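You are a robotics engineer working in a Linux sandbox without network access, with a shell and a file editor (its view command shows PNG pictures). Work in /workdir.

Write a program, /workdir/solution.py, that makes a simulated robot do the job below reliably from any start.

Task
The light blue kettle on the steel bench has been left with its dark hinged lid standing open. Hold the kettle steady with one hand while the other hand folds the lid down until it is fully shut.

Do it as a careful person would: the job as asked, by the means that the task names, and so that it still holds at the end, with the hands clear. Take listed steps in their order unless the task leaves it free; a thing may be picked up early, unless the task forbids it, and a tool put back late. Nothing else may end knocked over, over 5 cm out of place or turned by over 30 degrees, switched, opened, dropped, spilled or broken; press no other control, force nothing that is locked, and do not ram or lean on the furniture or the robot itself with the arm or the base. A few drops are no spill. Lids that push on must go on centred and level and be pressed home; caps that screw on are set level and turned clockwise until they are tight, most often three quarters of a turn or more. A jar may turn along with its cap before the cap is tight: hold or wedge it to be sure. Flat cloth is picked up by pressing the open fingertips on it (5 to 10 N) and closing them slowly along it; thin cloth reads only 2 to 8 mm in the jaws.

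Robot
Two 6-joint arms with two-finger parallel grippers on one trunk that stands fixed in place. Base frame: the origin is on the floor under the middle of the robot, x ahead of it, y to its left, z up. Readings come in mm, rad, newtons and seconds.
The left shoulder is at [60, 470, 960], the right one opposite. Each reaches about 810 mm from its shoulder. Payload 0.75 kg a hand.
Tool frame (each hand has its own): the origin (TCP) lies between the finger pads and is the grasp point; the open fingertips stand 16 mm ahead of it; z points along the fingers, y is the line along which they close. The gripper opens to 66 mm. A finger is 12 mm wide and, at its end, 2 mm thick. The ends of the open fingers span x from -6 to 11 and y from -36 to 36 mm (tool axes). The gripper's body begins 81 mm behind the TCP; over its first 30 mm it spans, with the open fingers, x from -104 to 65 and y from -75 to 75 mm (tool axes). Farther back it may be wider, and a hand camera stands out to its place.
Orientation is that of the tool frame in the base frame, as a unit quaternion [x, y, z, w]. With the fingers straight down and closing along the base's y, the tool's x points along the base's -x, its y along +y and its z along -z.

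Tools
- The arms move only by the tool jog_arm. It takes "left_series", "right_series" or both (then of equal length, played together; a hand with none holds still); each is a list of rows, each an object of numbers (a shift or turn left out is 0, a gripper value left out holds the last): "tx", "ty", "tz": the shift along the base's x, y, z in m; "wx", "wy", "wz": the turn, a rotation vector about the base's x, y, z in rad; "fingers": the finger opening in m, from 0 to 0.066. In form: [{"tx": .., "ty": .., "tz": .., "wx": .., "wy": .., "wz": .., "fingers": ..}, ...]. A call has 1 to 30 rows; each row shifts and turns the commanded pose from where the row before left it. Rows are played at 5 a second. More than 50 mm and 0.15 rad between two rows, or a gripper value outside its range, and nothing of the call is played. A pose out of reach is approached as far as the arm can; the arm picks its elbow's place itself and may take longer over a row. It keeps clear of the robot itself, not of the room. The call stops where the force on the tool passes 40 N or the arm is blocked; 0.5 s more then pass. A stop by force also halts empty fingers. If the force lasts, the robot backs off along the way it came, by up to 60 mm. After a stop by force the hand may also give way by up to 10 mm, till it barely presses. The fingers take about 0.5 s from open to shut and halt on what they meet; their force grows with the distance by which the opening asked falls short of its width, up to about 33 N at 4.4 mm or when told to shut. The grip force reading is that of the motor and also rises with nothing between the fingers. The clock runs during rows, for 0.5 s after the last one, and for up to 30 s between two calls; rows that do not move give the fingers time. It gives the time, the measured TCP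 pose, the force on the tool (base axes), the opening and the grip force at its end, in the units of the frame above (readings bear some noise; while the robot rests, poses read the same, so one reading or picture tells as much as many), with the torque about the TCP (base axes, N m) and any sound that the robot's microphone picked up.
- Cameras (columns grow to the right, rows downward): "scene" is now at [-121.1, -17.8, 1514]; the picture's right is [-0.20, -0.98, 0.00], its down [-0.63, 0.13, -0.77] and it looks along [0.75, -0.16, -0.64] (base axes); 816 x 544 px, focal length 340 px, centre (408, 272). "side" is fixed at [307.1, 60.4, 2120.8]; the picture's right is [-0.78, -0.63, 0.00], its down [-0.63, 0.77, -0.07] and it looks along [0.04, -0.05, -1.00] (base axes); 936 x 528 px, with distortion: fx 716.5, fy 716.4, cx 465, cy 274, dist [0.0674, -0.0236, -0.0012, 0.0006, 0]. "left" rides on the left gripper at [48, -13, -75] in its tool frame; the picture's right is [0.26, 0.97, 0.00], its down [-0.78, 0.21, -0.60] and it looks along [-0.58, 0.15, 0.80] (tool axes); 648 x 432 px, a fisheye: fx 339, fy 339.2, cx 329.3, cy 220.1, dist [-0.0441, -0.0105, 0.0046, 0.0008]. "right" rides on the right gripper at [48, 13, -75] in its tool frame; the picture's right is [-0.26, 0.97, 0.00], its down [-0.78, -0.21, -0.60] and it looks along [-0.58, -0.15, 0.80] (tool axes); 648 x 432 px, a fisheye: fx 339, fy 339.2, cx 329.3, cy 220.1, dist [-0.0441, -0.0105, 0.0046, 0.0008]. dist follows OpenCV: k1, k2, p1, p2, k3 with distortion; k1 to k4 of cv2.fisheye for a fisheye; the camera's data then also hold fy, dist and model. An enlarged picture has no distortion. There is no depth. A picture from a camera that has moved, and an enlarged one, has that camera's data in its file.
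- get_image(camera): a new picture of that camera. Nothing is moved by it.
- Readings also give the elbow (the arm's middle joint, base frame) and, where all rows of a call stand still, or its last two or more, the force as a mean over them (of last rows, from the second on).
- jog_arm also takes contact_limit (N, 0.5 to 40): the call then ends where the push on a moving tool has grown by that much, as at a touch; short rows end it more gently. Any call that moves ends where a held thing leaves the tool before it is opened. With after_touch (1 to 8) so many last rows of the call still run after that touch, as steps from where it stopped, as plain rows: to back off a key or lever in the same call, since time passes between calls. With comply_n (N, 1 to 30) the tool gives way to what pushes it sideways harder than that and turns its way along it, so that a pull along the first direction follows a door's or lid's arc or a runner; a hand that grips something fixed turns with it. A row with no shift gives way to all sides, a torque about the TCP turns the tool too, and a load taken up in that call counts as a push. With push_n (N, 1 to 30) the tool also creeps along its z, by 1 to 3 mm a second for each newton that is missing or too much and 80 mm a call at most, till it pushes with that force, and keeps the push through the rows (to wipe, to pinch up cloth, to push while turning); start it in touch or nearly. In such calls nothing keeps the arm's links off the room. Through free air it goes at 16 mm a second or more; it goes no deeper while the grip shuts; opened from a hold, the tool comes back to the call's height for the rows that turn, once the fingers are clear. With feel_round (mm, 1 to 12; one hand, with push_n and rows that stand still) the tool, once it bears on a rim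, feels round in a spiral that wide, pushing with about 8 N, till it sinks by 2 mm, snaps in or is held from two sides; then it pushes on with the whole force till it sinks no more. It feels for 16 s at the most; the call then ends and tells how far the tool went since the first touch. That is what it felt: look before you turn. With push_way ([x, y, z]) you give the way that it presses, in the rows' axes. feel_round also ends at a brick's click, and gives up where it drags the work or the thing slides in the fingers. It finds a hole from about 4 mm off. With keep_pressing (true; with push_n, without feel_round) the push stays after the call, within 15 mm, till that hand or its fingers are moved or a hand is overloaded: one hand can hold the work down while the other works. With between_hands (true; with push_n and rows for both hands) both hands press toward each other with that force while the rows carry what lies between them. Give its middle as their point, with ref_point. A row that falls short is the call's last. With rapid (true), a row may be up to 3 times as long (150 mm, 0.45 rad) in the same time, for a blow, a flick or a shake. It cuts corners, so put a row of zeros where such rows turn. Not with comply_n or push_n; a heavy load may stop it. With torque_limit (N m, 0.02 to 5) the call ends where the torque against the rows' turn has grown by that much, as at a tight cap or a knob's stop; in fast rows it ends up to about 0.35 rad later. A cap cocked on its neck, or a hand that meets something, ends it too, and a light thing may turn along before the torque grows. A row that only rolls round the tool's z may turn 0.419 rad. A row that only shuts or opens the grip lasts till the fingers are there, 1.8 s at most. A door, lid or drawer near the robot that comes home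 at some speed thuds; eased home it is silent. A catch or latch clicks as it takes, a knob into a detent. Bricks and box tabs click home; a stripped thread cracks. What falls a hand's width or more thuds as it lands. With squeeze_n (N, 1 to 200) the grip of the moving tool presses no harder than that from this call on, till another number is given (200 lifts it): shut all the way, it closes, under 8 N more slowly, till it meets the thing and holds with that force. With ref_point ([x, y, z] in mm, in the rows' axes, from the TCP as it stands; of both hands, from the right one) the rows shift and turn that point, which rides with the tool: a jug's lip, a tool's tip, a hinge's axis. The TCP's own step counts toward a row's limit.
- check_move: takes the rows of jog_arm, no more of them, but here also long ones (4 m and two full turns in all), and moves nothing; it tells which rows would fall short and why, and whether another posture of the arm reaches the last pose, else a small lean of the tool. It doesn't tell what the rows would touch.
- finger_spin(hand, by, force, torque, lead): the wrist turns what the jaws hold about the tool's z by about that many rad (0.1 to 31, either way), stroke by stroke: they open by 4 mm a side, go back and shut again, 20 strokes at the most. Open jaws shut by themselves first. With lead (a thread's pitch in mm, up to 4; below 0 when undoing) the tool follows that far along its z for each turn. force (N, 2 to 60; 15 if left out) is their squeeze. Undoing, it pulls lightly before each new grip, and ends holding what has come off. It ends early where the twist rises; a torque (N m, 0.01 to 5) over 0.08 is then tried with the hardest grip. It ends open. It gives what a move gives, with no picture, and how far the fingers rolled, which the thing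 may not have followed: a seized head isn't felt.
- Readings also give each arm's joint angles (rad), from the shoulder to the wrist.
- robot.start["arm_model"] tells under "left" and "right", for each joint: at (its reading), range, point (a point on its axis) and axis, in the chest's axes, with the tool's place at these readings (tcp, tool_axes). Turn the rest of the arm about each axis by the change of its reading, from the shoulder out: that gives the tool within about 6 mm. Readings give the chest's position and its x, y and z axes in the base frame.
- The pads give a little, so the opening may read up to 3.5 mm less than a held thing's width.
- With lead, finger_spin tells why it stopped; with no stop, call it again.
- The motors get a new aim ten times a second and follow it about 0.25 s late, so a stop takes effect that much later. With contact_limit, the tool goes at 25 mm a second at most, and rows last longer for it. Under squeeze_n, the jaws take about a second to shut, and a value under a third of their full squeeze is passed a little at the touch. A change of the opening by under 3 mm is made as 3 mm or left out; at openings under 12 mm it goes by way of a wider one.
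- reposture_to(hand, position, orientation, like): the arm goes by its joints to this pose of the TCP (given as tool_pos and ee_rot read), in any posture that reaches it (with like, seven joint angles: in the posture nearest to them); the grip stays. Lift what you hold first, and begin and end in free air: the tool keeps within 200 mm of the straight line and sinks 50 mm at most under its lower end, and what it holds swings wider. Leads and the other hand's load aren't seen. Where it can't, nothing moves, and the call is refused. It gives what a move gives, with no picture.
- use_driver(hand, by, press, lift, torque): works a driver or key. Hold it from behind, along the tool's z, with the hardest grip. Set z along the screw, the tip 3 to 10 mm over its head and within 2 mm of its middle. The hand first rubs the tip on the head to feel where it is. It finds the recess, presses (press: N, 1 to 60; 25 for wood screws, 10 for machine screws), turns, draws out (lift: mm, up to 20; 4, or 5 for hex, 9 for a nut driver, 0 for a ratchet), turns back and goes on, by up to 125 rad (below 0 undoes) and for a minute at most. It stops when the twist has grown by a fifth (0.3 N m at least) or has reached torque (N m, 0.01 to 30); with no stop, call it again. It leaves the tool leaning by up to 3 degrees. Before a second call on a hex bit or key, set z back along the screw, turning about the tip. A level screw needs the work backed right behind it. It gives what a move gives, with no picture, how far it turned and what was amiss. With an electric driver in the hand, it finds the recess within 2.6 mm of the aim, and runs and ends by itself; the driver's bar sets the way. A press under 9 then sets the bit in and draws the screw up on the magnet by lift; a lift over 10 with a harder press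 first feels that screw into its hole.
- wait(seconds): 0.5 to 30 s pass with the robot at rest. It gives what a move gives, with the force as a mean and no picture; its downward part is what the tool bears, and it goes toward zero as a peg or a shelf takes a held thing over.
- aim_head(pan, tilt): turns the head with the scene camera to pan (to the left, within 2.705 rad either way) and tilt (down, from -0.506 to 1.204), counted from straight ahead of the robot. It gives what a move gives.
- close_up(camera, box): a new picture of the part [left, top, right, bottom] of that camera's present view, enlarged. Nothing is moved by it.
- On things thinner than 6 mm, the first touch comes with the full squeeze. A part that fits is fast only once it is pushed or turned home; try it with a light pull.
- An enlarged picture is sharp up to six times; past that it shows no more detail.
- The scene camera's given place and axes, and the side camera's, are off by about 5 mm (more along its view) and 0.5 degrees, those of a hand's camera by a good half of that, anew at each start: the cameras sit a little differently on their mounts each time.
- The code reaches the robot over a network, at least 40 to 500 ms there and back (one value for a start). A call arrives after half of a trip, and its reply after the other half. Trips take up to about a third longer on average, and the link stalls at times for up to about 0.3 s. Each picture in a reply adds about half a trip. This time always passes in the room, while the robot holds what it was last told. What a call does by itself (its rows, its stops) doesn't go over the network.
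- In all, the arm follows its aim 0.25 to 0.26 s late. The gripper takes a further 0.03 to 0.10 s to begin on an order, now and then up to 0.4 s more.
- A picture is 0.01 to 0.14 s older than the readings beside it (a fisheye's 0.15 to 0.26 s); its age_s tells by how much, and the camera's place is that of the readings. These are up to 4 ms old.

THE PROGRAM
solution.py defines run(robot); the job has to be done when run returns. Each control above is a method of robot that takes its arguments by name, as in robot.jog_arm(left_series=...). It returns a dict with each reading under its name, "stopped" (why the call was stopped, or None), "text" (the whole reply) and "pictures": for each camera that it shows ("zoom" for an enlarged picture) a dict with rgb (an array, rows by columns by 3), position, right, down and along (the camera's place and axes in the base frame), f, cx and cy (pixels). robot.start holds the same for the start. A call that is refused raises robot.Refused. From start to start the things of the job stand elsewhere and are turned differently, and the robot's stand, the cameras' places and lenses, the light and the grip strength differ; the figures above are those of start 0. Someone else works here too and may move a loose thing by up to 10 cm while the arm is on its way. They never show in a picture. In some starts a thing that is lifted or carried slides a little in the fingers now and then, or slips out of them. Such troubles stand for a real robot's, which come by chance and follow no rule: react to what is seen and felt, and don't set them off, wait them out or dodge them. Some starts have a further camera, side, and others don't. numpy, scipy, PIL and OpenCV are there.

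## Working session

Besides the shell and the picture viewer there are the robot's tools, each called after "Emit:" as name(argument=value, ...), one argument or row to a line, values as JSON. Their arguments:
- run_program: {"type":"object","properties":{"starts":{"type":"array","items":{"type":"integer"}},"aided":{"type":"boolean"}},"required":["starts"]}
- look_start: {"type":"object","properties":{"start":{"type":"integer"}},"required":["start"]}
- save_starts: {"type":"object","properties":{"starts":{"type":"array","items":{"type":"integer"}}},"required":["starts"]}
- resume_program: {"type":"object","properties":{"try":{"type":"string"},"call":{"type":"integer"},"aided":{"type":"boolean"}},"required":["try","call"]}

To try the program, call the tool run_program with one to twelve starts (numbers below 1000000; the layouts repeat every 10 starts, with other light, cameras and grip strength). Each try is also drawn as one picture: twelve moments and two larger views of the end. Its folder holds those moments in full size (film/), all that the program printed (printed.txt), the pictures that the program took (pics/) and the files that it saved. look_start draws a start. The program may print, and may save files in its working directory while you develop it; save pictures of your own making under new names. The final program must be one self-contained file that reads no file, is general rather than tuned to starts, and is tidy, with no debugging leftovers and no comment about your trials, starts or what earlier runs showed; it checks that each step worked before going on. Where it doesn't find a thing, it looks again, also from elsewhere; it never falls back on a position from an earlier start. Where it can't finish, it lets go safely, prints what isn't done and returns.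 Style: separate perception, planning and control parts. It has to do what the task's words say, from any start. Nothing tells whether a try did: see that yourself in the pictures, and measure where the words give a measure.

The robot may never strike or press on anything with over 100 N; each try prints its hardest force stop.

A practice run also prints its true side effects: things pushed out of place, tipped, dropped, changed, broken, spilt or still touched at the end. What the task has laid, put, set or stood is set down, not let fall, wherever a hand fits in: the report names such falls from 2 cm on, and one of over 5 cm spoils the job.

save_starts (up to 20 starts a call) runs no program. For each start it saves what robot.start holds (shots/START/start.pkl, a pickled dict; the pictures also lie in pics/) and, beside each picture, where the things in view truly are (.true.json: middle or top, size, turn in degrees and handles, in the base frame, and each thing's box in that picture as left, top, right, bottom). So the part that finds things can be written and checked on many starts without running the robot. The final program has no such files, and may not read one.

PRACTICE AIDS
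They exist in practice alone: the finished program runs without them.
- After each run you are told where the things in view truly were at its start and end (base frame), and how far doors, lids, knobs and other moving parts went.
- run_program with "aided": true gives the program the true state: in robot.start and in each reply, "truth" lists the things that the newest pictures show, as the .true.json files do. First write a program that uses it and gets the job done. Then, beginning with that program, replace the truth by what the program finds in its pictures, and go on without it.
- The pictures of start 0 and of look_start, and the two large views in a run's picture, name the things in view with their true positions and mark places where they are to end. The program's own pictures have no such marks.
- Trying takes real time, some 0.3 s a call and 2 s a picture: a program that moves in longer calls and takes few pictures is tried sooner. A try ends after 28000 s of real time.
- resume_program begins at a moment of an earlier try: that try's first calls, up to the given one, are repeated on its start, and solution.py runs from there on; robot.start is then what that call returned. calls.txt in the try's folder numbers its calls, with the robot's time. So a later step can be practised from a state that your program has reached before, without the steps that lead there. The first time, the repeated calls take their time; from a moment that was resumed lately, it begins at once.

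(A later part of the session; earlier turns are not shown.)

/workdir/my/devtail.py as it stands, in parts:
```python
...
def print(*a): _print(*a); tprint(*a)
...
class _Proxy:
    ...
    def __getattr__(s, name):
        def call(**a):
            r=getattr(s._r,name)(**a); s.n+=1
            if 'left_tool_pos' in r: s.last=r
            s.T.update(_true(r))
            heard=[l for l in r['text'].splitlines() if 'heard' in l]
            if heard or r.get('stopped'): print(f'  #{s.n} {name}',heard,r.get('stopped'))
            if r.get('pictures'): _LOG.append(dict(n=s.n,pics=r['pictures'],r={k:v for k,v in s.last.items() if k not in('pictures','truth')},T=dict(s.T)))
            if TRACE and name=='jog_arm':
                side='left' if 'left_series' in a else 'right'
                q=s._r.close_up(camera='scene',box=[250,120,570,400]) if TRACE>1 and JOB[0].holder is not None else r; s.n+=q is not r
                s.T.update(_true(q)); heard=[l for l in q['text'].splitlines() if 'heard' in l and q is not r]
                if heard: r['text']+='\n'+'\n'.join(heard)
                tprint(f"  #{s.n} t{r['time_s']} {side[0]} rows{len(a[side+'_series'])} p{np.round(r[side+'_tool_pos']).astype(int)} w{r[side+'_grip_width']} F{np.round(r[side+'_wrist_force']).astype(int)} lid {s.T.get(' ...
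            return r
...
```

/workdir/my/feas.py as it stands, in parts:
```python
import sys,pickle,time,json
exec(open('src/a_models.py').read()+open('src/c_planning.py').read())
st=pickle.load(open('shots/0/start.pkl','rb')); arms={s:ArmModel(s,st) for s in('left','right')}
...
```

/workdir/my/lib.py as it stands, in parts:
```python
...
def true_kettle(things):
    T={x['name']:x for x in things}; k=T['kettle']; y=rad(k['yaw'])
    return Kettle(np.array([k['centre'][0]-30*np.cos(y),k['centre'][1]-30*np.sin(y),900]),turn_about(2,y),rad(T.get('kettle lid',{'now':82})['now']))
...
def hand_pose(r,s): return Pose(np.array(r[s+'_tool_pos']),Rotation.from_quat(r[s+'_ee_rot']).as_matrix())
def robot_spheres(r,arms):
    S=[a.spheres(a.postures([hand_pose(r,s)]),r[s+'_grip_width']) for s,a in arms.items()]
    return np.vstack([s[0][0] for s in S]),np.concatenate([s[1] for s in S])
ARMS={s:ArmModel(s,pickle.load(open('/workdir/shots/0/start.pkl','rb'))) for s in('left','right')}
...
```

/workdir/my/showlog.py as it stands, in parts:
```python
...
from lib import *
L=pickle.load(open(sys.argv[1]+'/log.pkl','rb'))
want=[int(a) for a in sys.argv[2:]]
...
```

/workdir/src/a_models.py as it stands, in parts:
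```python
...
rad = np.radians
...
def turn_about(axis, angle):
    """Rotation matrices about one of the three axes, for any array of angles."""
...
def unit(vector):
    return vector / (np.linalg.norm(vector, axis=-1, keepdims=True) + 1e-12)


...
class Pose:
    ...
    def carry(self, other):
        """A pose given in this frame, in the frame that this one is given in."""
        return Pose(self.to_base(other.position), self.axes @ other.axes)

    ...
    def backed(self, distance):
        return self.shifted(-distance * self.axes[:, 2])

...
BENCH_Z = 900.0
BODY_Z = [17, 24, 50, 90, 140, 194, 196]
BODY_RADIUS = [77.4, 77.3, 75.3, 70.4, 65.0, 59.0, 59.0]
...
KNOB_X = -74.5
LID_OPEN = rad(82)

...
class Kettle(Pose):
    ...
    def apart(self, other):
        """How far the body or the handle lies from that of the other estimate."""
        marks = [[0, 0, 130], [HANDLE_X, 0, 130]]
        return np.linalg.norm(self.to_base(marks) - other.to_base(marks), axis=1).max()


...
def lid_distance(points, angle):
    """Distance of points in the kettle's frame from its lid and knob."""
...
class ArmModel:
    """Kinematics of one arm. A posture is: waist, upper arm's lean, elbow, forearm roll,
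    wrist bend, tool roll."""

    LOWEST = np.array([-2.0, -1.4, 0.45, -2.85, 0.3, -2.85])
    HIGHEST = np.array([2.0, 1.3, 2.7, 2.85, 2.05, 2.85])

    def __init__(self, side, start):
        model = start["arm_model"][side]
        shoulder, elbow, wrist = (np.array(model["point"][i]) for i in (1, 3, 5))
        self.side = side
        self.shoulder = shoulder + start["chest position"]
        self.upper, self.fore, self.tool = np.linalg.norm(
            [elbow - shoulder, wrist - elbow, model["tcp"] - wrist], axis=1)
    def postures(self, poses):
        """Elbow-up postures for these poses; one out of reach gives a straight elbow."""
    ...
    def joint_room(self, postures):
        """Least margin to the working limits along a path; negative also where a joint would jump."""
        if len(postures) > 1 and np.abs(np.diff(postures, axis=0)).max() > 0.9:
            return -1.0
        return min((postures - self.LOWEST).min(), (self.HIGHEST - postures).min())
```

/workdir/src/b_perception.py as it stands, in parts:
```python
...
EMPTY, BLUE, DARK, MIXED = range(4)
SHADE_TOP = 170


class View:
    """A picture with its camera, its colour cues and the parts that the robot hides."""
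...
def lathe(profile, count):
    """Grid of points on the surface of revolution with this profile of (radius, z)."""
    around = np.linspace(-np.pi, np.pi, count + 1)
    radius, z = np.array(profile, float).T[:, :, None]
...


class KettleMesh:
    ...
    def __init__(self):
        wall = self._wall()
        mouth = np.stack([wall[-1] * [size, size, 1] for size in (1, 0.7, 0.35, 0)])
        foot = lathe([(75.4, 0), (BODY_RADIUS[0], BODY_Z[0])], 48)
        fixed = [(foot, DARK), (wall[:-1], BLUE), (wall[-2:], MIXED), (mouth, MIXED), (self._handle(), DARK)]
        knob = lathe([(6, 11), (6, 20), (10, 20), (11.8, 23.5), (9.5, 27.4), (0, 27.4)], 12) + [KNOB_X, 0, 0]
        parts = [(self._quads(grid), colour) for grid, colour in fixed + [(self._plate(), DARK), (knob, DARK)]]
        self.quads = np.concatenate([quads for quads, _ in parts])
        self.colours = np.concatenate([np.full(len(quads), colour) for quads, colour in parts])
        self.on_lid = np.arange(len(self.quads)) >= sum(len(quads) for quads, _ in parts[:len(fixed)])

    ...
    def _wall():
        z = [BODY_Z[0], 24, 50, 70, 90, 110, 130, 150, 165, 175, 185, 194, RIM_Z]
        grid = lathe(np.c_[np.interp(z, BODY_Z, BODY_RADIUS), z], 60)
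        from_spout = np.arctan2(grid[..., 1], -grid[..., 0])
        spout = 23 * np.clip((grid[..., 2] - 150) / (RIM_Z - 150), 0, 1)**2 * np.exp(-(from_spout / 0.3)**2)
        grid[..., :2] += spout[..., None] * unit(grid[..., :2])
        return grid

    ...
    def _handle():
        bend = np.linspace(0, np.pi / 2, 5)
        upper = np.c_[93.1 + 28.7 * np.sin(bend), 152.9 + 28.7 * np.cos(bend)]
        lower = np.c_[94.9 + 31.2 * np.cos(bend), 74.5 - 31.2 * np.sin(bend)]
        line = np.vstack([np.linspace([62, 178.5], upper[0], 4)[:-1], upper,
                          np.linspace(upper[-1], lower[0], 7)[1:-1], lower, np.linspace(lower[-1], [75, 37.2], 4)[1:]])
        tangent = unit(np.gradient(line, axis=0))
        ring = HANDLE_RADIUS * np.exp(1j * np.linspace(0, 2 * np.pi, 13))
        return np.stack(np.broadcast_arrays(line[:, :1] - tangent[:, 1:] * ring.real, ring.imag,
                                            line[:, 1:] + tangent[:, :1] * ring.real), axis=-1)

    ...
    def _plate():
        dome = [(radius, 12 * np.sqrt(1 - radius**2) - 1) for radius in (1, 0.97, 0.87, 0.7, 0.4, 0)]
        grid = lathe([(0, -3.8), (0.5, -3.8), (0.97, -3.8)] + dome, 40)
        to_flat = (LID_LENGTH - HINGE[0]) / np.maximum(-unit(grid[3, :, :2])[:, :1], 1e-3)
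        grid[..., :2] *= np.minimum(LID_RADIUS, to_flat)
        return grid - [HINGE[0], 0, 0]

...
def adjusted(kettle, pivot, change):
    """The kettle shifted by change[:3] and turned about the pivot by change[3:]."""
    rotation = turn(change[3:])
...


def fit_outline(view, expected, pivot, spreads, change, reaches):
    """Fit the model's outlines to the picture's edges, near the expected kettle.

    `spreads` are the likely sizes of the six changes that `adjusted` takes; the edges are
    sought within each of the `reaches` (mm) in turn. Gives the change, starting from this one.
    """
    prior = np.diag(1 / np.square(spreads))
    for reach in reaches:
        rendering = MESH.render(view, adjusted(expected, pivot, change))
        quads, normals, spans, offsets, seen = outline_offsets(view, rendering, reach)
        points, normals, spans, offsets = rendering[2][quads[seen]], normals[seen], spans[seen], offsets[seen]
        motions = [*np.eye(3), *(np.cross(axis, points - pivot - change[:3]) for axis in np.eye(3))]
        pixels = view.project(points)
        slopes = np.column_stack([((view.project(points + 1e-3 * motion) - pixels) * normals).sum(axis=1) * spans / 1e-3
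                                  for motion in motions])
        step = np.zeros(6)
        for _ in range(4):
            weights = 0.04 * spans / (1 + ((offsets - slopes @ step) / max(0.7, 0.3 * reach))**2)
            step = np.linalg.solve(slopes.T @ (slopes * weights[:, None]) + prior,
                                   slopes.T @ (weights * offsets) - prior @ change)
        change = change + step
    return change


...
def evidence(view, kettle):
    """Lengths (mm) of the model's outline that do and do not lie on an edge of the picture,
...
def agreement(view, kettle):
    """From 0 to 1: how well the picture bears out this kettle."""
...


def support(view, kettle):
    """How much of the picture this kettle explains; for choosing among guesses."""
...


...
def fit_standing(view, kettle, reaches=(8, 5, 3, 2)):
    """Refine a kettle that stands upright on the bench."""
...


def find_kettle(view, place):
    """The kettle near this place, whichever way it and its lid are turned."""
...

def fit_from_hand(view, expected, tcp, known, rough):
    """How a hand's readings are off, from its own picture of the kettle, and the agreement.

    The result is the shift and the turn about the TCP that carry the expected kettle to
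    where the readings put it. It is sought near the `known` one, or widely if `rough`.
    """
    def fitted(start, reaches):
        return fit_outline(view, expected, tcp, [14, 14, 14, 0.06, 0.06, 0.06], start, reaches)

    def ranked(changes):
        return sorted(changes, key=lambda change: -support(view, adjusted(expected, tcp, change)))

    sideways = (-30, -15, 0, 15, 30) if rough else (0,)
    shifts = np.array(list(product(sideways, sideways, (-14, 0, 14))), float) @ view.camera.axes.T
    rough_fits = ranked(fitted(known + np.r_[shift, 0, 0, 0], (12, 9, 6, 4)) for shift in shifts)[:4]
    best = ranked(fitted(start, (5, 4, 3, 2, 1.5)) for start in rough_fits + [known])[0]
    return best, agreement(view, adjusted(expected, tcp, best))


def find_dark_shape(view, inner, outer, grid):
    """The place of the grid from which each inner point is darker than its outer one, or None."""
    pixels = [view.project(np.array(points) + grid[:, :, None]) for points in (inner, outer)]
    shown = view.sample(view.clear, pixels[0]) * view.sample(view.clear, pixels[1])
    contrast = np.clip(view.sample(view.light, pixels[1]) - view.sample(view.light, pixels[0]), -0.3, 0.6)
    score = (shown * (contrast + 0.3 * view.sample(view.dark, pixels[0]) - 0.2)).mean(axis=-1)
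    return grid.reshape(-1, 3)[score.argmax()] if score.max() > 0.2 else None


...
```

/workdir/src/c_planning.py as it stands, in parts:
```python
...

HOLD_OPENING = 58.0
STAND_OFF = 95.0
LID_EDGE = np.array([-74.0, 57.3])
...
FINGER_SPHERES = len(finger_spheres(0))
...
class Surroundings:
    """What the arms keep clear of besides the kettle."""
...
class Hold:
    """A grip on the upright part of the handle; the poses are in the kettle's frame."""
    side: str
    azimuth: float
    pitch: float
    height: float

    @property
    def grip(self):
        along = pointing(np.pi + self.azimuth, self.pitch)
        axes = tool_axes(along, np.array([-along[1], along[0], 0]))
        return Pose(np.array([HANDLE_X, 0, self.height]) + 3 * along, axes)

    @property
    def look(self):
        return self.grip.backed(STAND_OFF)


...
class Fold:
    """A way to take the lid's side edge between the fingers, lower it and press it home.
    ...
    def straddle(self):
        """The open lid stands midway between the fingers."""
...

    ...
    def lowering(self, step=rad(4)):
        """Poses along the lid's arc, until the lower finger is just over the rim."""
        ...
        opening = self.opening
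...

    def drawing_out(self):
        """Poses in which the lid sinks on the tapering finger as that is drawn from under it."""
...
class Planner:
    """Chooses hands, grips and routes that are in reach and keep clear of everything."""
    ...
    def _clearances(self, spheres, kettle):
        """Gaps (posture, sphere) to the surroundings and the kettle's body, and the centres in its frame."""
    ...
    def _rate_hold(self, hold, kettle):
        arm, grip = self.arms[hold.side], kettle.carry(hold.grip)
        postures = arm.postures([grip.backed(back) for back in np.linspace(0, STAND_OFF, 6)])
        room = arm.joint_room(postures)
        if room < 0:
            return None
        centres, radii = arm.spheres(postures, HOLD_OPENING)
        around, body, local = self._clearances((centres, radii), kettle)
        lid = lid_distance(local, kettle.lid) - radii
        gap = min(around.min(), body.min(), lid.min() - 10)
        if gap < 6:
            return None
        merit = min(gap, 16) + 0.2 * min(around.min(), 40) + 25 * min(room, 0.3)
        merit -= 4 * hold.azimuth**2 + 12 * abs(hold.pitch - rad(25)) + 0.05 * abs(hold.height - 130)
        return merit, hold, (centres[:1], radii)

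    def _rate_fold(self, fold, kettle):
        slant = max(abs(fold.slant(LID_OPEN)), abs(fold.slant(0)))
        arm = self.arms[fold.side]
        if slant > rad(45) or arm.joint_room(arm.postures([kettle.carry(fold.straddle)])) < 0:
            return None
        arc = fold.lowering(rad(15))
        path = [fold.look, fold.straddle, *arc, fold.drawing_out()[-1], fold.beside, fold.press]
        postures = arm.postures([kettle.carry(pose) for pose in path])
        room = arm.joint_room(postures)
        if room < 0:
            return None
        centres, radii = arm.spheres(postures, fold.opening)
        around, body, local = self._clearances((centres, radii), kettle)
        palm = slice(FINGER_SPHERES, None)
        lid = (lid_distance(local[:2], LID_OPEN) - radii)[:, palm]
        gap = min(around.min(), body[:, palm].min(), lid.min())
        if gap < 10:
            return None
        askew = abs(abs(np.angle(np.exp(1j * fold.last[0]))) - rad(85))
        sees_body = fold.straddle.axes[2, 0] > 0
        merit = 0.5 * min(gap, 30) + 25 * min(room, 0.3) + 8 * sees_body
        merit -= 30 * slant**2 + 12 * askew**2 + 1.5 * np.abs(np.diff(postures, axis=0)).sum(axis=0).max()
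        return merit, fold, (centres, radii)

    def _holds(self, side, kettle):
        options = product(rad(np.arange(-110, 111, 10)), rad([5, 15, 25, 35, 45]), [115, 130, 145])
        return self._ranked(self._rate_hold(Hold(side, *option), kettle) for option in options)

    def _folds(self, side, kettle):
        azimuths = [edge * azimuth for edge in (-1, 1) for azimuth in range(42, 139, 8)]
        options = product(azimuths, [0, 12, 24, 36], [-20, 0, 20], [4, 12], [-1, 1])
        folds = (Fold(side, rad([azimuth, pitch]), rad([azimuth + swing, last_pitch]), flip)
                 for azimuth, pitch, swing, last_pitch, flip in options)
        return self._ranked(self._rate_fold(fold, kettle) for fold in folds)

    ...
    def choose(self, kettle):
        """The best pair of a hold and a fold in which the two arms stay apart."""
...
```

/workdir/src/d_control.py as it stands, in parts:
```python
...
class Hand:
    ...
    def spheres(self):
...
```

View /workdir/my/z.png

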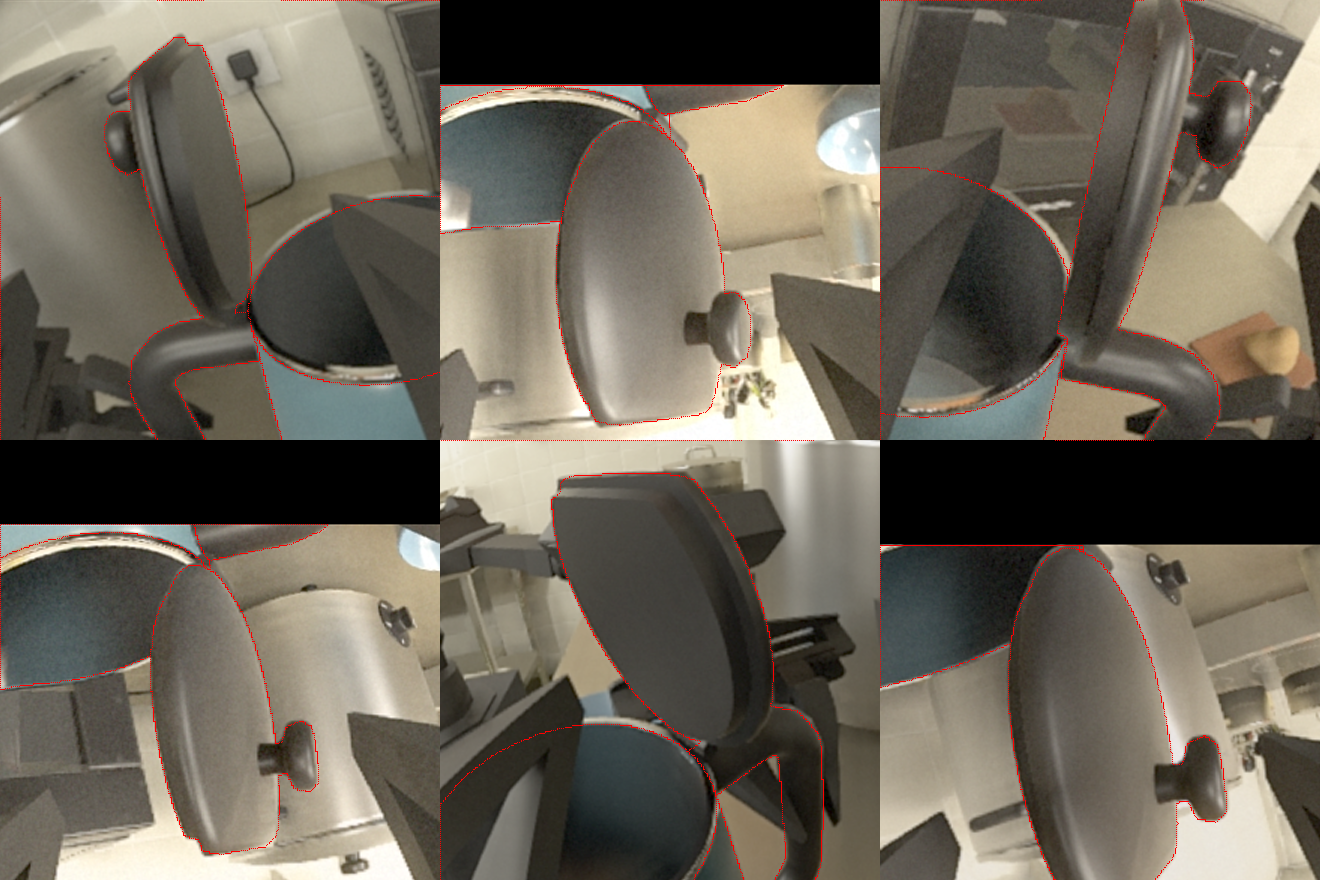

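```bash
cd /workdir; export OMP_NUM_THREADS=1; python3 - <<'EOF'
p='src/a_models.py'; s=open(p).read()
old=s[s.index("BODY_Z = "):s.index("LID_OPEN = ")]
s=s.replace(old,'''BODY_Z = [18, 24, 50, 90, 140, 193.5, 196]
BODY_RADIUS = [77.5, 77.4, 75.5, 70.9, 65.4, 58.8, 56.5]
RIM_Z = 196.0
HANDLE_X, HANDLE_RADIUS = 123.5, 11.0
HINGE = np.array([61.7, 0.0, 199.3])
LID_RADIUS, LID_LENGTH = 58.3, 104.0
LID_UNDERSIDE, LID_TOP = -7.0, 8.0
KNOB_X = -74.7
''')
open(p,'w').write(s)
p='src/b_perception.py'; s=open(p).read()
s=s.replace("foot = lathe([(75.4, 0),","foot = lathe([(74, 0),")
s=s.replace("[(6, 11), (6, 20), (10, 20), (11.8, 23.5), (9.5, 27.4), (0, 27.4)]","[(5.1, 9), (5.1, 17.3), (10.4, 19.3), (11.9, 24.2), (9.7, 26.8), (0, 27.3)]")
s=s.replace("185, 194, RIM_Z]","185, BODY_Z[-2], RIM_Z]").replace("spout = 23 * np.clip((grid[..., 2] - 150) / (RIM_Z - 150), 0, 1)","spout = 23.2 * np.clip((grid[..., 2] - 149) / (RIM_Z - 149), 0, 1)")
s=s.replace("93.1 + 28.7 * np.sin(bend), 152.9 + 28.7 * np.cos(bend)","92.7 + 29 * np.sin(bend), 153 + 29 * np.cos(bend)").replace("94.9 + 31.2 * np.cos(bend), 74.5 - 31.2 * np.sin(bend)","94.8 + 30.5 * np.cos(bend), 75.3 - 30.5 * np.sin(bend)").replace("[62, 178.5]","[62, 178]").replace("[75, 37.2]","[75, 38.4]")
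old=s[s.index("        dome = "):s.index("        grid[..., :2] *= np.minimum(LID")]
s=s.replace(old,'''        plug = [(0, LID_UNDERSIDE), (0.5, LID_UNDERSIDE), (0.88, LID_UNDERSIDE), (0.91, -0.8)]
        grid = lathe(plug + [(0.99, -0.8), (1, 1), (0.96, 3.4), (0.85, 5.7), (0.5, 8.6), (0, 9.4)], 40)
        to_flat = (LID_LENGTH - HINGE[0]) / np.maximum(-unit(grid[1, :, :2])[:, :1], 1e-3)
''')
old=s[s.index("def fit_from_hand"):s.index("def find_dark_shape")]
s=s.replace(old,'''def fit_from_hand(view, expected, tcp, known):
    """How a hand's readings are off, from its own picture of the kettle, and the agreement.

    The result is the shift and the turn about the TCP that carry the expected kettle to
    where the readings put it. It is sought near the `known` one, and widely if that fails.
    """
    def fitted(start, reaches):
        return fit_outline(view, expected, tcp, [14, 14, 14, 0.06, 0.06, 0.06], start, reaches)

    def ranked(changes):
        return sorted(changes, key=lambda change: -support(view, adjusted(expected, tcp, change)))

    best = known
    for sideways in ([0], [-14, 0, 14], [-32, -16, 0, 16, 32]):
        shifts = np.array(list(product(sideways, sideways, (-14, 0, 14))), float) @ view.camera.axes.T
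        rough = ranked(fitted(known + np.r_[shift, 0, 0, 0], (12, 9, 6, 4)) for shift in shifts)[:3]
        best = ranked(fitted(start, (5, 4, 3, 2, 1.5)) for start in rough + [best])[0]
        fit = agreement(view, adjusted(expected, tcp, best))
        if fit > SURE_AGREEMENT:
            break
    return best, fit


''')
s=s.replace("SHADE_TOP = 170\n","GOOD_AGREEMENT, SURE_AGREEMENT = 0.5, 0.65\n").replace("SHADE_TOP","170")
open(p,'w').write(s)
EOF
cat > my/t_hand.py <<'EOF'
import sys; sys.path.insert(0,'/workdir/my')
from lib import *
np.set_printoptions(precision=1,suppress=True)
for run in sys.argv[1:]:
    known={}; out=[]
    for e in pickle.load(open(run+'/log.pkl','rb')):
        if 'error' not in e: continue
        name,pic=next(iter(e['pics'].items())); v=View(pic,robot_spheres(e['r'],ARMS)); t=time.time()
        first=not e['known'].any()
        err,a=fit_from_hand(v,Kettle(*e['expected']),hand_pose(e['r'],name).position,np.zeros(6) if first else known[name]); known[name]=err
        out.append(('\n  '+name[0] if first else '')+f" #{e['n']} {err[:3].round().astype(int)} a{a:.2f} {time.time()-t:.0f}s".replace('  ',' '))
    print(run[5:],''.join(out),flush=True)
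EOF
time python3 my/t_hand.py runs/008_* runs/007_*
```

```text
008_start10 
  l #11 [-5 4 -5] a0.81 1s #13 [-5 2 -6] a0.83 1s #17 [-3 4 -6] a0.85 1s
  r #34 [-13 13 -3] a0.87 4s #37 [-15 14 -5] a0.89 1s #40 [-15 16 -5] a0.89 1s
008_start11 
  r #11 [ 8 -4 -6] a0.81 1s #14 [ 8 -3 -7] a0.80 1s #17 [ 7 -2 -6] a0.75 1s
  l #33 [ 4 -13  0] a0.82 1s #36 [ 3 -12 -2] a0.81 1s #39 [ 3 -11 -2] a0.83 1s
008_start12 
  l #11 [-1 4 8] a0.89 1s #13 [-1 4 9] a0.85 1s #18 [-1 3 7] a0.85 1s
  r #33 [-2 5 0] a0.74 1s #36 [-2 4 0] a0.58 9s #40 [-3 3 0] a0.52 10s
008_start13 
  r #11 [ 4 2 -2] a0.83 1s #14 [ 2 3 -2] a0.88 1s #16 [ 3 4 -5] a0.81 1s
  l #31 [15 2 -1] a0.78 3s #34 [13 3 -1] a0.80 1s #39 [13 3 -2] a0.80 1s
008_start15 
  r #11 [ -9 -17 -13] a0.90 1s #13 [ -7 -17 -15] a0.89 1s #15 [ -7 -17 -14] a0.81 1s
  l #29 [ -5 -14  4] a0.78 3s #32 [ -6 -14  2] a0.80 1s #35 [ -8 -15  1] a0.85 1s
008_start16 
  l #11 [14 7 -1] a0.84 1s #13 [15 7 -2] a0.90 1s #15 [15 7 -2] a0.86 1s
  r #28 [18 -1 2] a0.81 1s #31 [17 -2 1] a0.77 1s #37 [17 -2 1] a0.78 1s
008_start17 
  l #11 [-13 -1 -5] a0.79 1s #13 [-14 -4 -7] a0.80 1s #15 [-16 -1 -7] a0.77 1s
  r #31 [-9 1 0] a0.65 1s #34 [-9 1 -1] a0.56 9s #37 [-9 1 0] a0.41 9s
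008_start18 
  l #11 [29 16 -4] a0.86 3s #13 [31 16 -5] a0.90 1s #15 [31 15 -6] a0.86 1s
  r #27 [16 -7 6] a0.80 3s
  r #30 [16 -6 7] a0.77 3s
  l #47 [29 15 -4] a0.86 4s #49 [32 16 -5] a0.89 1s #52 [28 15 -4] a0.84 1s
  r #66 [11 0 5] a0.66 1s #73 [16 -7 6] a0.72 1s #81 [17 -7 5] a0.76 1s
008_start19 
  l #11 [ 7 16 -1] a0.86 1s #14 [ 7 16 -2] a0.89 1s #19 [ 7 17 -2] a0.82 1s
  r #31 [ 3 13 -11] a0.72 1s #34 [ 3 12 -11] a0.74 1s #39 [ 3 12 -10] a0.75 1s
007_start4 
  r #11 [ -3  7 -10] a0.83 1s #14 [ -4  9 -10] a0.80 1s #16 [ -5 11 -10] a0.76 1s
  l #31 [-14 -11 -5] a0.79 3s #34 [-15 -11 -7] a0.76 1s #39 [-15 -11 -8] a0.78 1s
007_start7 
  l #11 [ 1 -3 3] a0.84 1s #13 [ 2 -4 3] a0.80 1s #16 [ 0 -2 2] a0.79 1s
  r #29 [ 2 -4 16] a0.56 8s
  r #36 [ 4 -2 17] a0.57 8s
  l #53 [-14  4  8] a0.67 1s #55 [-6 10 5] a0.68 1s #58 [-10 16  1] a0.60 10s
  l #72 [-5 4 4] a0.54 8s #75 [-8 13 2] a0.65 1s #77 [-10 17  0] a0.55 11s
  l #91 [-8 2 4] a0.71 1s #93 [-2 4 5] a0.73 1s #95 [-5 8 3] a0.60 10s
  l #109 [-6 7 2] a0.62 8s #111 [-8 14 1] a0.64 9s #116 [-10 18  1] a0.55 10s
real	3m7.827s
user	3m7.429s
sys	0m0.192s
```

```bash
cd /workdir; export OMP_NUM_THREADS=1; cat > my/t_false.py <<'EOF'
import sys; sys.path.insert(0,'/workdir/my')
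from lib import *
np.set_printoptions(precision=1,suppress=True)
x,D=pickle.load(open('my/bundle.pkl','rb')); B={d[4]:Kettle(*d[:3]) for d in D}
rng=np.random.default_rng(0); rows=[]
for run in sorted(glob.glob('runs/008_*')):
    for e in pickle.load(open(run+'/log.pkl','rb')):
        key=run[9:]+' %d'%e['n']
        if 'error' not in e or key not in B: continue
        name,pic=next(iter(e['pics'].items())); v=View(pic,robot_spheres(e['r'],ARMS)); tcp=hand_pose(e['r'],name).position; k=B[key]
        ev=evidence(v,k); a=agreement(v,k)
        if a<0.7: print('true',key,np.round(ev),round(a,2))
        if rng.random()<0.5:
            ang=rng.uniform(0,6.3); d=rng.uniform(55,100); kk=adjusted(k,k.position,np.r_[d*np.cos(ang),d*np.sin(ang),0,0,0,rng.normal()*.15])
            c,af=fit_from_hand(v,kk,tcp,np.zeros(6)); kf=adjusted(kk,tcp,c); miss=kf.apart(k)
            print('   moved',key,round(d),'miss',round(miss),np.round(evidence(v,kf)),round(af,2),flush=True)
EOF
time python3 my/t_false.py
```

```text
   moved start10 13 56 miss 30 [ 297.  333. 8354. 5485.] 0.35
   moved start11 17 57 miss 0 [ 561.  127. 9642.  703.] 0.75
   moved start11 33 79 miss 25 [  550.   479. 12763.  1160.] 0.5
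   moved start11 36 61 miss 2 [ 697.   72. 8608.  297.] 0.85
   moved start12 13 99 miss 1 [  779.    82. 12173.   407.] 0.86
true start12 36 [341. 144. 918. 191.] 0.58
   moved start12 36 87 miss 63 [ 160.  369.  958. 1207.] 0.19
true start12 40 [300. 160. 639. 139.] 0.52
   moved start12 40 95 miss 103 [86. 79.  0.  8.] 0.0
   moved start13 11 69 miss 1 [  640.    91. 10956.   584.] 0.82
   moved start13 14 95 miss 65 [ 110.  202. 3687. 7317.] 0.19
   moved start13 31 90 miss 11 [ 719.  279. 9944. 1330.] 0.65
   moved start13 39 62 miss 5 [ 449.   84. 4531.  272.] 0.77
   moved start15 13 73 miss 1 [  753.    38. 10768.   641.] 0.89
   moved start15 15 68 miss 0 [ 493.   56. 8770.  658.] 0.82
   moved start15 29 71 miss 10 [  543.   504. 14304.  2384.] 0.47
   moved start16 11 77 miss 1 [  832.   106. 12166.   615.] 0.84
   moved start16 31 77 miss 112 [ 58. 137. 393. 646.] 0.15
   moved start17 11 87 miss 3 [ 309.   46. 9040.  357.] 0.78
   moved start17 13 97 miss 54 [ 214.  169. 9955.  304.] 0.51
   moved start17 15 99 miss 110 [ 117.  361. 7649. 3246.] 0.19
true start17 31 [ 461.  100. 8600. 3572.] 0.65
   moved start17 31 95 miss 78 [ 164.  522. 4258. 9917.] 0.13
true start17 34 [ 257.   83. 4628. 2334.] 0.56
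   moved start17 34 91 miss 94 [ 155.  331. 8553. 4816.] 0.24
true start17 37 [217.  58. 477. 887.] 0.41
   moved start17 37 75 miss 93 [ 79. 104.   0. 536.] 0.0
   moved start18 11 83 miss 72 [  334.   585. 10730.  3719.] 0.3
   moved start18 15 78 miss 88 [ 235.  308. 8420. 3497.] 0.34
   moved start18 47 58 miss 0 [  958.    90. 14356.   525.] 0.87
   moved start18 49 80 miss 1 [  804.    53. 11254.   350.] 0.89
   moved start18 52 65 miss 1 [ 584.   58. 8973.  416.] 0.85
   moved start19 14 92 miss 1 [  827.    43. 12225.   503.] 0.9
   moved start19 31 82 miss 44 [ 188.  269. 1370.  276.] 0.34
   moved start19 34 96 miss 88 [ 66. 149.   9.   0.] 0.08
real	3m22.251s
user	3m21.005s
sys	0m0.148s
```

```bash
cd /workdir; export OMP_NUM_THREADS=1; cat > my/feasmap.py <<'EOF'
import sys; sys.path.insert(0,'/workdir/my')
from lib import *
def room(dx,dy): return Surroundings([(np.array([594+dx,-508+dy,900.]),np.array([934+dx,-48+dy,1175.]))],[(np.array([713+dx,340+dy,900.]),175,1230)])
if __name__=='__main__':
  yaws=range(-180,180,20); print(' '*26,' '.join(f'{y:4d}' for y in yaws))
  for dx,dy,cx,cy in ((0,0,380,-70),(0,0,380,40),(0,0,465,-80),(0,0,465,40),(50,0,510,-70),(50,150,510,30),(0,0,420,-170),(0,0,420,140)):
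    P=Planner(ARMS,room(dx,dy)); out=[]; t=time.time()
    for y in yaws:
        k=Kettle(np.array([cx-30*np.cos(rad(y)),cy-30*np.sin(rad(y)),900]),turn_about(2,rad(y)))
        try: h,f=P.choose(k); out.append(f'{h.side[0]}{type(h).__name__[0]}{type(f).__name__[0]} ')
        except Setback:
            out.append(''.join((s[0].upper() if P._holds(s,k) else '-') for s in('left','right'))+''.join((s[0] if P._folds(s,k) else '-') for s in('left','right')))
    print(f'{dx:3d} {dy:4d} {cx:4d} {cy:5d} {(time.time()-t)/18:4.1f}s ',' '.join(out),flush=True)
EOF
time python3 my/feasmap.py; python3 -c "
import sys; sys.path.insert(0,'my')
from lib import *
a=ARMS['left']; print(a.upper,a.fore,a.tool); print(pickle.load(open('shots/0/start.pkl','rb'))['arm_model']['left']['range'])"
```

```text
                           -180 -160 -140 -120 -100  -80  -60  -40  -20    0   20   40   60   80  100  120  140  160
  0    0  380   -70  1.4s  lHF  rHF  rHF  rHF  rHF  rHF  rHF  rHF  rHF  rHF  lHF  lHF  lHF  lHF  lHF  lHF  lHF  lHF 
  0    0  380    40  1.5s  lHF  rHF  rHF  rHF  rHF  rHF  rHF  rHF  rHF  rHF  lHF  lHF  lHF  lHF  lHF  lHF  lHF  lHF 
  0    0  465   -80  1.4s  lHF  rHF  rHF  rHF  rHF  rHF  -R-r -R-r --lr --lr --lr lHF  lHF  lHF  lHF  lHF  lHF  lHF 
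  0    0  465    40  1.3s  LR-- rHF  rHF  rHF  rHF  rHF  rHF  rHF  rHF  --lr lHF  lHF  lHF  lHF  lHF  lHF  lHF  lHF 
 50    0  510   -70  1.1s  lHF  rHF  rHF  rHF  rHF  rHF  -R-r -R-r rHF  --lr lHF  lHF  lHF  lHF  lHF  lHF  lHF  lHF 
 50  150  510    30  1.1s  rHF  rHF  rHF  rHF  rHF  rHF  rHF  rHF  rHF  --lr lHF  L-l- lHF  lHF  lHF  lHF  lHF  lHF 
  0    0  420  -170  1.3s  lHF  lHF  rHF  rHF  -R-r -R-r -R-r -R-r rHF  rHF  lHF  lHF  lHF  lHF  lHF  lHF  lHF  lHF 
  0    0  420   140  1.3s  rHF  rHF  rHF  rHF  rHF  rHF  rHF  rHF  rHF  --lr lHF  L-l- L-l- L-l- lHF  lHF  lHF  lHF 
305.8379309372858 299.9424278090714 199.70363041266927
[[-3.05433, 3.05433], [-1.81514, 1.22173], [0.0, 0.0], [0.03491, 3.10669], [-3.05433, 3.05433], [-1.8326, 2.19911], [-3.05433, 3.05433]]
real	3m7.218s
user	3m3.760s
sys	0m2.214s
```

```bash
cd /workdir; export OMP_NUM_THREADS=1; grep -rhi "heard" runs/00[2-5]*/printed.txt | cut -c1-120 | sort | uniq -c | head -5; cat > /tmp/a.py <<'EOF'
import sys; sys.path.insert(0,'/workdir/my')
from feasmap import *
np.set_printoptions(precision=2,suppress=True)
def why(P,fold,kettle):
    arm=P.arms[fold.side]
    path=[fold.look,fold.straddle,*fold.lowering(rad(15)),fold.drawing_out()[-1],fold.beside,fold.press]
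    q=arm.postures([kettle.carry(p) for p in path]); c,r=arm.spheres(q,fold.opening); around,body,local=P._clearances((c,r),kettle)
    lid=(lid_distance(local[:2],LID_OPEN)-r)[:,FINGER_SPHERES:]
    i=np.unravel_index(around.argmin(),around.shape)
    return f'qmin{q.min(0)[2:]} qmax{q.max(0)[2:]} around {around.min():.0f}@{int(i[0])},{int(i[1])-FINGER_SPHERES} body {body[:,FINGER_SPHERES:].min():.0f} lid {lid.min():.0f}'
P=Planner(ARMS,room(0,0)); y=180; cx,cy=465,40
k=Kettle(np.array([cx-30*np.cos(rad(y)),cy-30*np.sin(rad(y)),900]),turn_about(2,rad(y)))
for side,sg in (('right',-1),('left',1)):
  for az in (98,114,130):
    for p in (0,30):
      for flip in (1,-1):
        f=Fold(side,rad([sg*az,p]),rad([sg*az,12]),flip); print(side[0],az,p,int(f.straddle.axes[2,0]>0),why(P,f,k))
EOF
python3 /tmp/a.py
```

```text
      1 th60 31.9 [466.0, -14.0, 998.0] 179.0 -0.0 F [-11.9, 9.7, -7.8] [-3.8, -4.3, 2.9] 21.6 ['heard: click']
r 98 0 0 qmin[ 0.55  0.78  0.81 -1.74] qmax[1.53 1.74 1.18 0.62] around -17@10,14 body 67 lid 58
r 98 0 1 qmin[ 0.59  0.78  0.81 -2.54] qmax[1.55 1.76 1.16 2.93] around 31@10,16 body 76 lid 69
r 98 30 0 qmin[ 0.55  0.77  0.87 -0.91] qmax[1.09 1.37 1.18 0.62] around -17@10,14 body 70 lid 68
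r 98 30 1 qmin[ 0.59  0.78  0.86 -2.54] qmax[1.11 1.37 1.16 3.03] around 31@10,16 body 77 lid 57
r 114 0 0 qmin[ 0.82  0.58  0.45 -1.97] qmax[1.75 2.05 0.85 0.87] around 18@10,14 body 61 lid 56
r 114 0 1 qmin[ 0.84  0.57  0.46 -2.27] qmax[1.76 2.08 0.84 2.86] around 58@7,16 body 71 lid 67
r 114 30 0 qmin[ 0.82  0.49  0.51 -0.71] qmax[1.31 1.43 0.85 0.87] around 18@10,14 body 63 lid 67
r 114 30 1 qmin[ 0.84  0.5   0.5  -2.27] qmax[1.33 1.44 0.84 3.12] around 57@7,16 body 73 lid 55
r 130 0 0 qmin[ 0.92 -3.1   0.1  -3.03] qmax[1.81 2.98 0.66 1.42] around 56@10,14 body 55 lid 54
r 130 0 1 qmin[ 0.92 -3.09  0.1  -1.71] qmax[1.82 3.03 0.66 2.64] around 80@7,-7 body 57 lid 65
r 130 30 0 qmin[ 0.92 -0.03  0.13 -0.22] qmax[1.4  1.33 0.71 1.42] around 56@10,14 body 58 lid 65
r 130 30 1 qmin[ 0.92 -0.03  0.12 -3.03] qmax[1.4  1.33 0.69 3.05] around 80@7,16 body 61 lid 52
l 98 0 1 qmin[ 0.91 -1.75  0.98 -2.84] qmax[ 1.66 -0.9   1.21  2.75] around 20@8,16 body 76 lid 69
l 98 0 0 qmin[ 0.88 -1.74  0.98 -0.42] qmax[ 1.64 -0.9   1.22  1.73] around -37@8,14 body 67 lid 58
l 98 30 1 qmin[ 0.91 -1.4   0.98 -2.91] qmax[ 1.29 -0.9   1.26  2.75] around 21@8,16 body 77 lid 57
l 98 30 0 qmin[ 0.88 -1.4   0.99 -0.42] qmax[ 1.26 -0.89  1.27  1.07] around -36@8,14 body 70 lid 68
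l 114 0 1 qmin[ 1.13 -1.99  0.62 -2.79] qmax[ 1.9  -0.74  0.88  2.51] around 48@8,16 body 71 lid 67
l 114 0 0 qmin[ 1.11 -1.97  0.62 -0.64] qmax[ 1.88 -0.75  0.89  1.9 ] around -1@8,14 body 61 lid 56
l 114 30 1 qmin[ 1.13 -1.5   0.62 -2.92] qmax[ 1.51 -0.69  0.94  2.51] around 49@8,16 body 73 lid 55
l 114 30 0 qmin[ 1.11 -1.49  0.63 -0.64] qmax[ 1.49 -0.68  0.94  0.93] around -1@8,14 body 63 lid 67
l 130 0 1 qmin[ 1.22 -2.72  0.25 -2.62] qmax[ 2.01 -0.34  0.63  1.99] around 78@7,16 body 57 lid 65
l 130 0 0 qmin[ 1.22 -2.7   0.26 -1.14] qmax[ 1.99 -0.36  0.64  2.53] around 34@7,14 body 55 lid 54
l 130 30 1 qmin[ 1.22 -1.62  0.24 -3.11] qmax[ 1.61 -0.2   0.7   3.07] around 78@7,16 body 61 lid 52
l 130 30 0 qmin[ 1.22 -1.61  0.25 -1.14] qmax[ 1.61 -0.19  0.71  0.49] around 33@7,14 body 58 lid 65
```

```bash
cd /workdir; export OMP_NUM_THREADS=1; python3 - <<'EOF'
p='src/a_models.py'; s=open(p).read()
s=s.replace("axis=0)).max() > 0.9:","axis=0)).max() > 1.5:").replace("[-2.0, -1.4, 0.45, -2.85, 0.3, -2.85]","[-2.0, -1.4, 0.4, -2.85, 0.25, -2.85]").replace("[2.0, 1.3, 2.7, 2.85, 2.05, 2.85]","[2.0, 1.15, 2.7, 2.85, 2.05, 2.85]")
open(p,'w').write(s)
p='src/c_planning.py'; s=open(p).read()
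s=s.replace("HOLD_OPENING = 58.0\n","")
s=s.replace("    height: float\n","    height: float\n    opening: float\n")
s=s.replace("arm.spheres(postures, HOLD_OPENING)","arm.spheres(postures, hold.opening)")
s=s.replace("        lid = lid_distance(local, kettle.lid) - radii\n        gap = min(around.min(), body.min(), lid.min() - 10)\n        if gap < 6:",
 "        lid = min((lid_distance(local, angle) - radii).min() for angle in (LID_OPEN, LID_OPEN / 2, 0))\n        gap = min(around.min(), body.min(), lid - 10)\n        if gap < 5:")
s=s.replace("merit = min(gap, 16) + 0.2 * min(around.min(), 40) + 25 * min(room, 0.3)","merit = min(gap, 16) + 0.2 * min(around.min(), 40) + 25 * min(room, 0.3) + 0.3 * hold.opening")
s=s.replace("product(rad(np.arange(-110, 111, 10)), rad([5, 15, 25, 35, 45]), [115, 130, 145])","product(rad(np.arange(-120, 121, 10)), rad([5, 15, 25, 35, 45, 55]), [115, 130, 145], [42, 58])")
s=s.replace("if slant > rad(45) or","if slant > rad(57) or")
s=s.replace("range(42, 139, 8)","range(26, 147, 8)")
s=s.replace("        if gap < 10:\n","        if gap < 8:\n")
open(p,'w').write(s)
EOF
time python3 my/feasmap.py
```

```text
                           -180 -160 -140 -120 -100  -80  -60  -40  -20    0   20   40   60   80  100  120  140  160
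  0    0  380   -70  2.2s  lHF  rHF  rHF  rHF  rHF  rHF  rHF  rHF  rHF  rHF  lHF  lHF  lHF  lHF  lHF  lHF  lHF  lHF 
  0    0  380    40  2.2s  lHF  rHF  rHF  rHF  rHF  rHF  rHF  rHF  rHF  rHF  lHF  lHF  lHF  lHF  lHF  lHF  lHF  lHF 
  0    0  465   -80  1.9s  rHF  rHF  rHF  rHF  rHF  rHF  rHF  rHF  rHF  --lr lHF  lHF  lHF  lHF  lHF  lHF  lHF  lHF 
  0    0  465    40  2.0s  lHF  rHF  rHF  rHF  rHF  rHF  rHF  rHF  rHF  --lr lHF  lHF  lHF  lHF  lHF  lHF  lHF  lHF 
 50    0  510   -70  1.6s  lHF  rHF  rHF  rHF  rHF  rHF  rHF  rHF  rHF  --lr lHF  lHF  lHF  lHF  lHF  lHF  lHF  lHF 
 50  150  510    30  1.4s  rHF  rHF  rHF  rHF  rHF  rHF  rHF  rHF  rHF  --lr lHF  lHF  lHF  lHF  lHF  lHF  lHF  lHF 
  0    0  420  -170  1.6s  lHF  rHF  rHF  rHF  rHF  rHF  -R-r rHF  rHF  rHF  lHF  lHF  lHF  lHF  lHF  lHF  lHF  lHF 
  0    0  420   140  1.7s  rHF  rHF  rHF  rHF  rHF  rHF  rHF  rHF  rHF  --lr lHF  lHF  L-l- lHF  lHF  lHF  lHF  lHF 
real	4m22.385s
user	4m19.142s
sys	0m3.089s
```

```bash
cd /workdir; export OMP_NUM_THREADS=1; cat > /tmp/a.py <<'EOF'
import sys; sys.path.insert(0,'/workdir/my')
from feasmap import *
np.set_printoptions(precision=2,suppress=True)
for dx,dy,cx,cy in ((0,0,465,-80),(0,0,465,40),(50,0,510,-70),(50,150,510,30),(0,0,420,140),(0,0,465,-20)):
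  for y in (0,):
    P=Planner(ARMS,room(dx,dy)); k=Kettle(np.array([cx-30*np.cos(rad(y)),cy-30*np.sin(rad(y)),900]),turn_about(2,rad(y))); R=[]
    for side in ('left','right'):
      arm=ARMS[side]
      for az,p,h,o,fl in product(range(-130,131,5),range(5,80,10),(115,130,150),(36,),(1,-1)):
        if abs(az)<60: continue
        hold=Hold(side,rad(az),rad(p),h,o); g=hold.grip; g=Pose(g.position,g.axes*[fl,fl,1]); g=k.carry(g); q=arm.postures([g.backed(b) for b in (0,45,95)])
        if arm.joint_room(q)<0: continue
        c,r=arm.spheres(q,o); around,body,local=P._clearances((c,r),k); lid=min((lid_distance(local,a)-r).min() for a in (LID_OPEN,.7,0))
        R.append((min(around.min(),body.min(),lid-10),side[0],az,p,h,fl,round(around.min()),round(body.min()),round(lid)))
    print(dx,dy,cx,cy,y,[ (round(r[0]),)+r[1:] for r in sorted(R)[::-1][:3]])
EOF
python3 /tmp/a.py
```

```text
0 0 465 -80 0 [(5, 'l', 105, 5, 130, 1, 5, 7, 26), (4, 'l', 105, 5, 150, 1, 6, 4, 22), (0, 'l', 110, 5, 150, 1, 8, 0, 14)]
0 0 465 40 0 [(0, 'l', 110, 5, 150, 1, 3, 0, 14), (-1, 'r', -110, 5, 150, 1, -1, 0, 14), (-2, 'l', 110, 15, 130, 1, 4, -2, 8)]
50 0 510 -70 0 [(0, 'r', -110, 5, 150, 1, 4, 0, 14), (-2, 'r', -110, 15, 130, 1, 2, -2, 8), (-2, 'r', -110, 5, 130, 1, 4, -2, 19)]
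50 150 510 30 0 [(6, 'l', 100, 15, 130, 1, 6, 7, 22), (5, 'l', 100, 5, 150, 1, 7, 5, 29), (5, 'l', 105, 15, 130, 1, 10, 7, 15)]
0 0 420 140 0 [(0, 'l', 110, 5, 150, 1, 9, 0, 14), (0, 'r', -110, 5, 150, 1, 25, 0, 14), (-2, 'l', 110, 15, 130, 1, 9, -2, 8)]
0 0 465 -20 0 [(7, 'l', 100, 15, 130, 1, 8, 7, 22), (7, 'l', 100, 25, 115, 1, 13, 7, 18), (7, 'l', 100, 25, 130, 1, 13, 7, 17)]
```

```bash
cd /workdir; export OMP_NUM_THREADS=1; cat > /tmp/a.py <<'EOF'
import sys; sys.path.insert(0,'/workdir/my')
from lib import *
np.set_printoptions(precision=0,suppress=True,linewidth=200)
R=[]
for run in sorted(glob.glob('runs/00[78]_*')):
    L=pickle.load(open(run+'/log.pkl','rb'))
    for e in L:
        for s in ('left','right'): R.append((e['r'][s+'_joint angles'][3],np.linalg.norm(e['r'][s+'_wrist_force'])))
    Z=[e for e in L if 'zoom' in e['pics']]
    if run.endswith('7') and '007' in run: continue
    for tag,e in (('first',Z[0]),('beside',Z[-4]),('last',Z[-1])):
        v=View(e['pics']['zoom'],robot_spheres(e['r'],ARMS)); T=true_kettle(list(e['T'].values()))
        if tag=='first': k=find_kettle(v,T.position)
        kk=fit_standing(v,replace(k,lid=0))
        print(run[9:],tag,round(np.degrees(T.lid)),np.array([support(v,replace(kk,lid=rad(a))) for a in (0,3,6,12,25,50,82)]),round(agreement(v,kk),2),round(kk.apart(k)))
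R=np.array(R)
for lo in np.arange(.4,1.7,.15):
    m=(R[:,0]>=lo)&(R[:,0]<lo+.15)
    if m.any(): print(round(lo,2),m.sum(),R[m,1].max().round(),end=' | ')
EOF
python3 /tmp/a.py
```

```text
start4 first 82 [1127. 1123. 1099. 1105. 1087. 1115. 1287.] 0.7 0
start4 beside 82 [714. 698. 693. 685. 661. 701. 868.] 0.62 4
start4 last 0 [1356. 1316. 1280. 1231. 1201. 1186. 1191.] 0.83 2
start10 first 82 [1184. 1183. 1179. 1189. 1211. 1274. 1545.] 0.71 2
start10 beside 82 [295. 285. 291. 291. 300. 321. 546.] 0.46 7
start10 last 0 [1436. 1353. 1313. 1285. 1252. 1240. 1169.] 0.85 2
start11 first 82 [1072. 1061. 1055. 1039. 1035. 1085. 1339.] 0.66 1
start11 beside 82 [ 824.  812.  803.  790.  783.  831. 1082.] 0.64 1
start11 last 0 [1328. 1226. 1198. 1175. 1144. 1143. 1153.] 0.82 3
start12 first 82 [1167. 1169. 1132. 1134. 1093. 1148. 1370.] 0.81 1
start12 beside 82 [257. 254. 219. 227. 186. 223. 366.] 0.64 9
start12 last 0 [1240. 1152. 1142. 1125. 1106. 1114. 1154.] 0.85 1
start13 first 82 [1086. 1084. 1082. 1073. 1046. 1063. 1376.] 0.7 0
start13 beside 82 [ 841.  837.  836.  824.  804.  815. 1104.] 0.66 3
start13 last 0 [1275. 1180. 1176. 1138. 1107. 1100. 1118.] 0.81 3
start15 first 82 [1098. 1102. 1115. 1117. 1074. 1067. 1319.] 0.72 0
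start15 beside 82 [ 960.  981.  978.  974.  931.  925. 1172.] 0.69 3
start15 last 0 [1319. 1231. 1200. 1176. 1149. 1118. 1122.] 0.85 4
start16 first 82 [1083. 1067. 1057. 1032. 1028. 1049. 1231.] 0.76 1
start16 beside 82 [784. 770. 770. 760. 760. 763. 924.] 0.73 2
start16 last 0 [1279. 1143. 1128. 1097. 1075. 1083. 1075.] 0.88 2
start17 first 82 [1133. 1114. 1110. 1116. 1137. 1189. 1501.] 0.74 1
start17 beside 82 [ 985.  961.  961.  968.  990. 1018. 1316.] 0.73 1
start17 last 0 [1402. 1353. 1304. 1268. 1206. 1125. 1080.] 0.91 3
start18 first 82 [1120. 1140. 1140. 1125. 1092. 1105. 1318.] 0.78 1
start18 beside 82 [308. 315. 314. 304. 270. 292. 491.] 0.58 1
start18 last 0 [1337. 1209. 1155. 1126. 1110. 1119. 1104.] 0.9 1
start19 first 82 [1072. 1063. 1048. 1029. 1048.  995. 1268.] 0.76 0
start19 beside 82 [422. 406. 405. 375. 403. 352. 618.] 0.62 1
start19 last 0 [1268. 1183. 1159. 1110. 1065. 1044. 1041.] 0.88 1
0.7 11 27.0 | 0.85 13 25.0 | 1.0 16 25.0 | 1.15 35 21.0 | 1.3 32 22.0 | 1.45 230 18.0 | 1.6 45 17.0 | 
```

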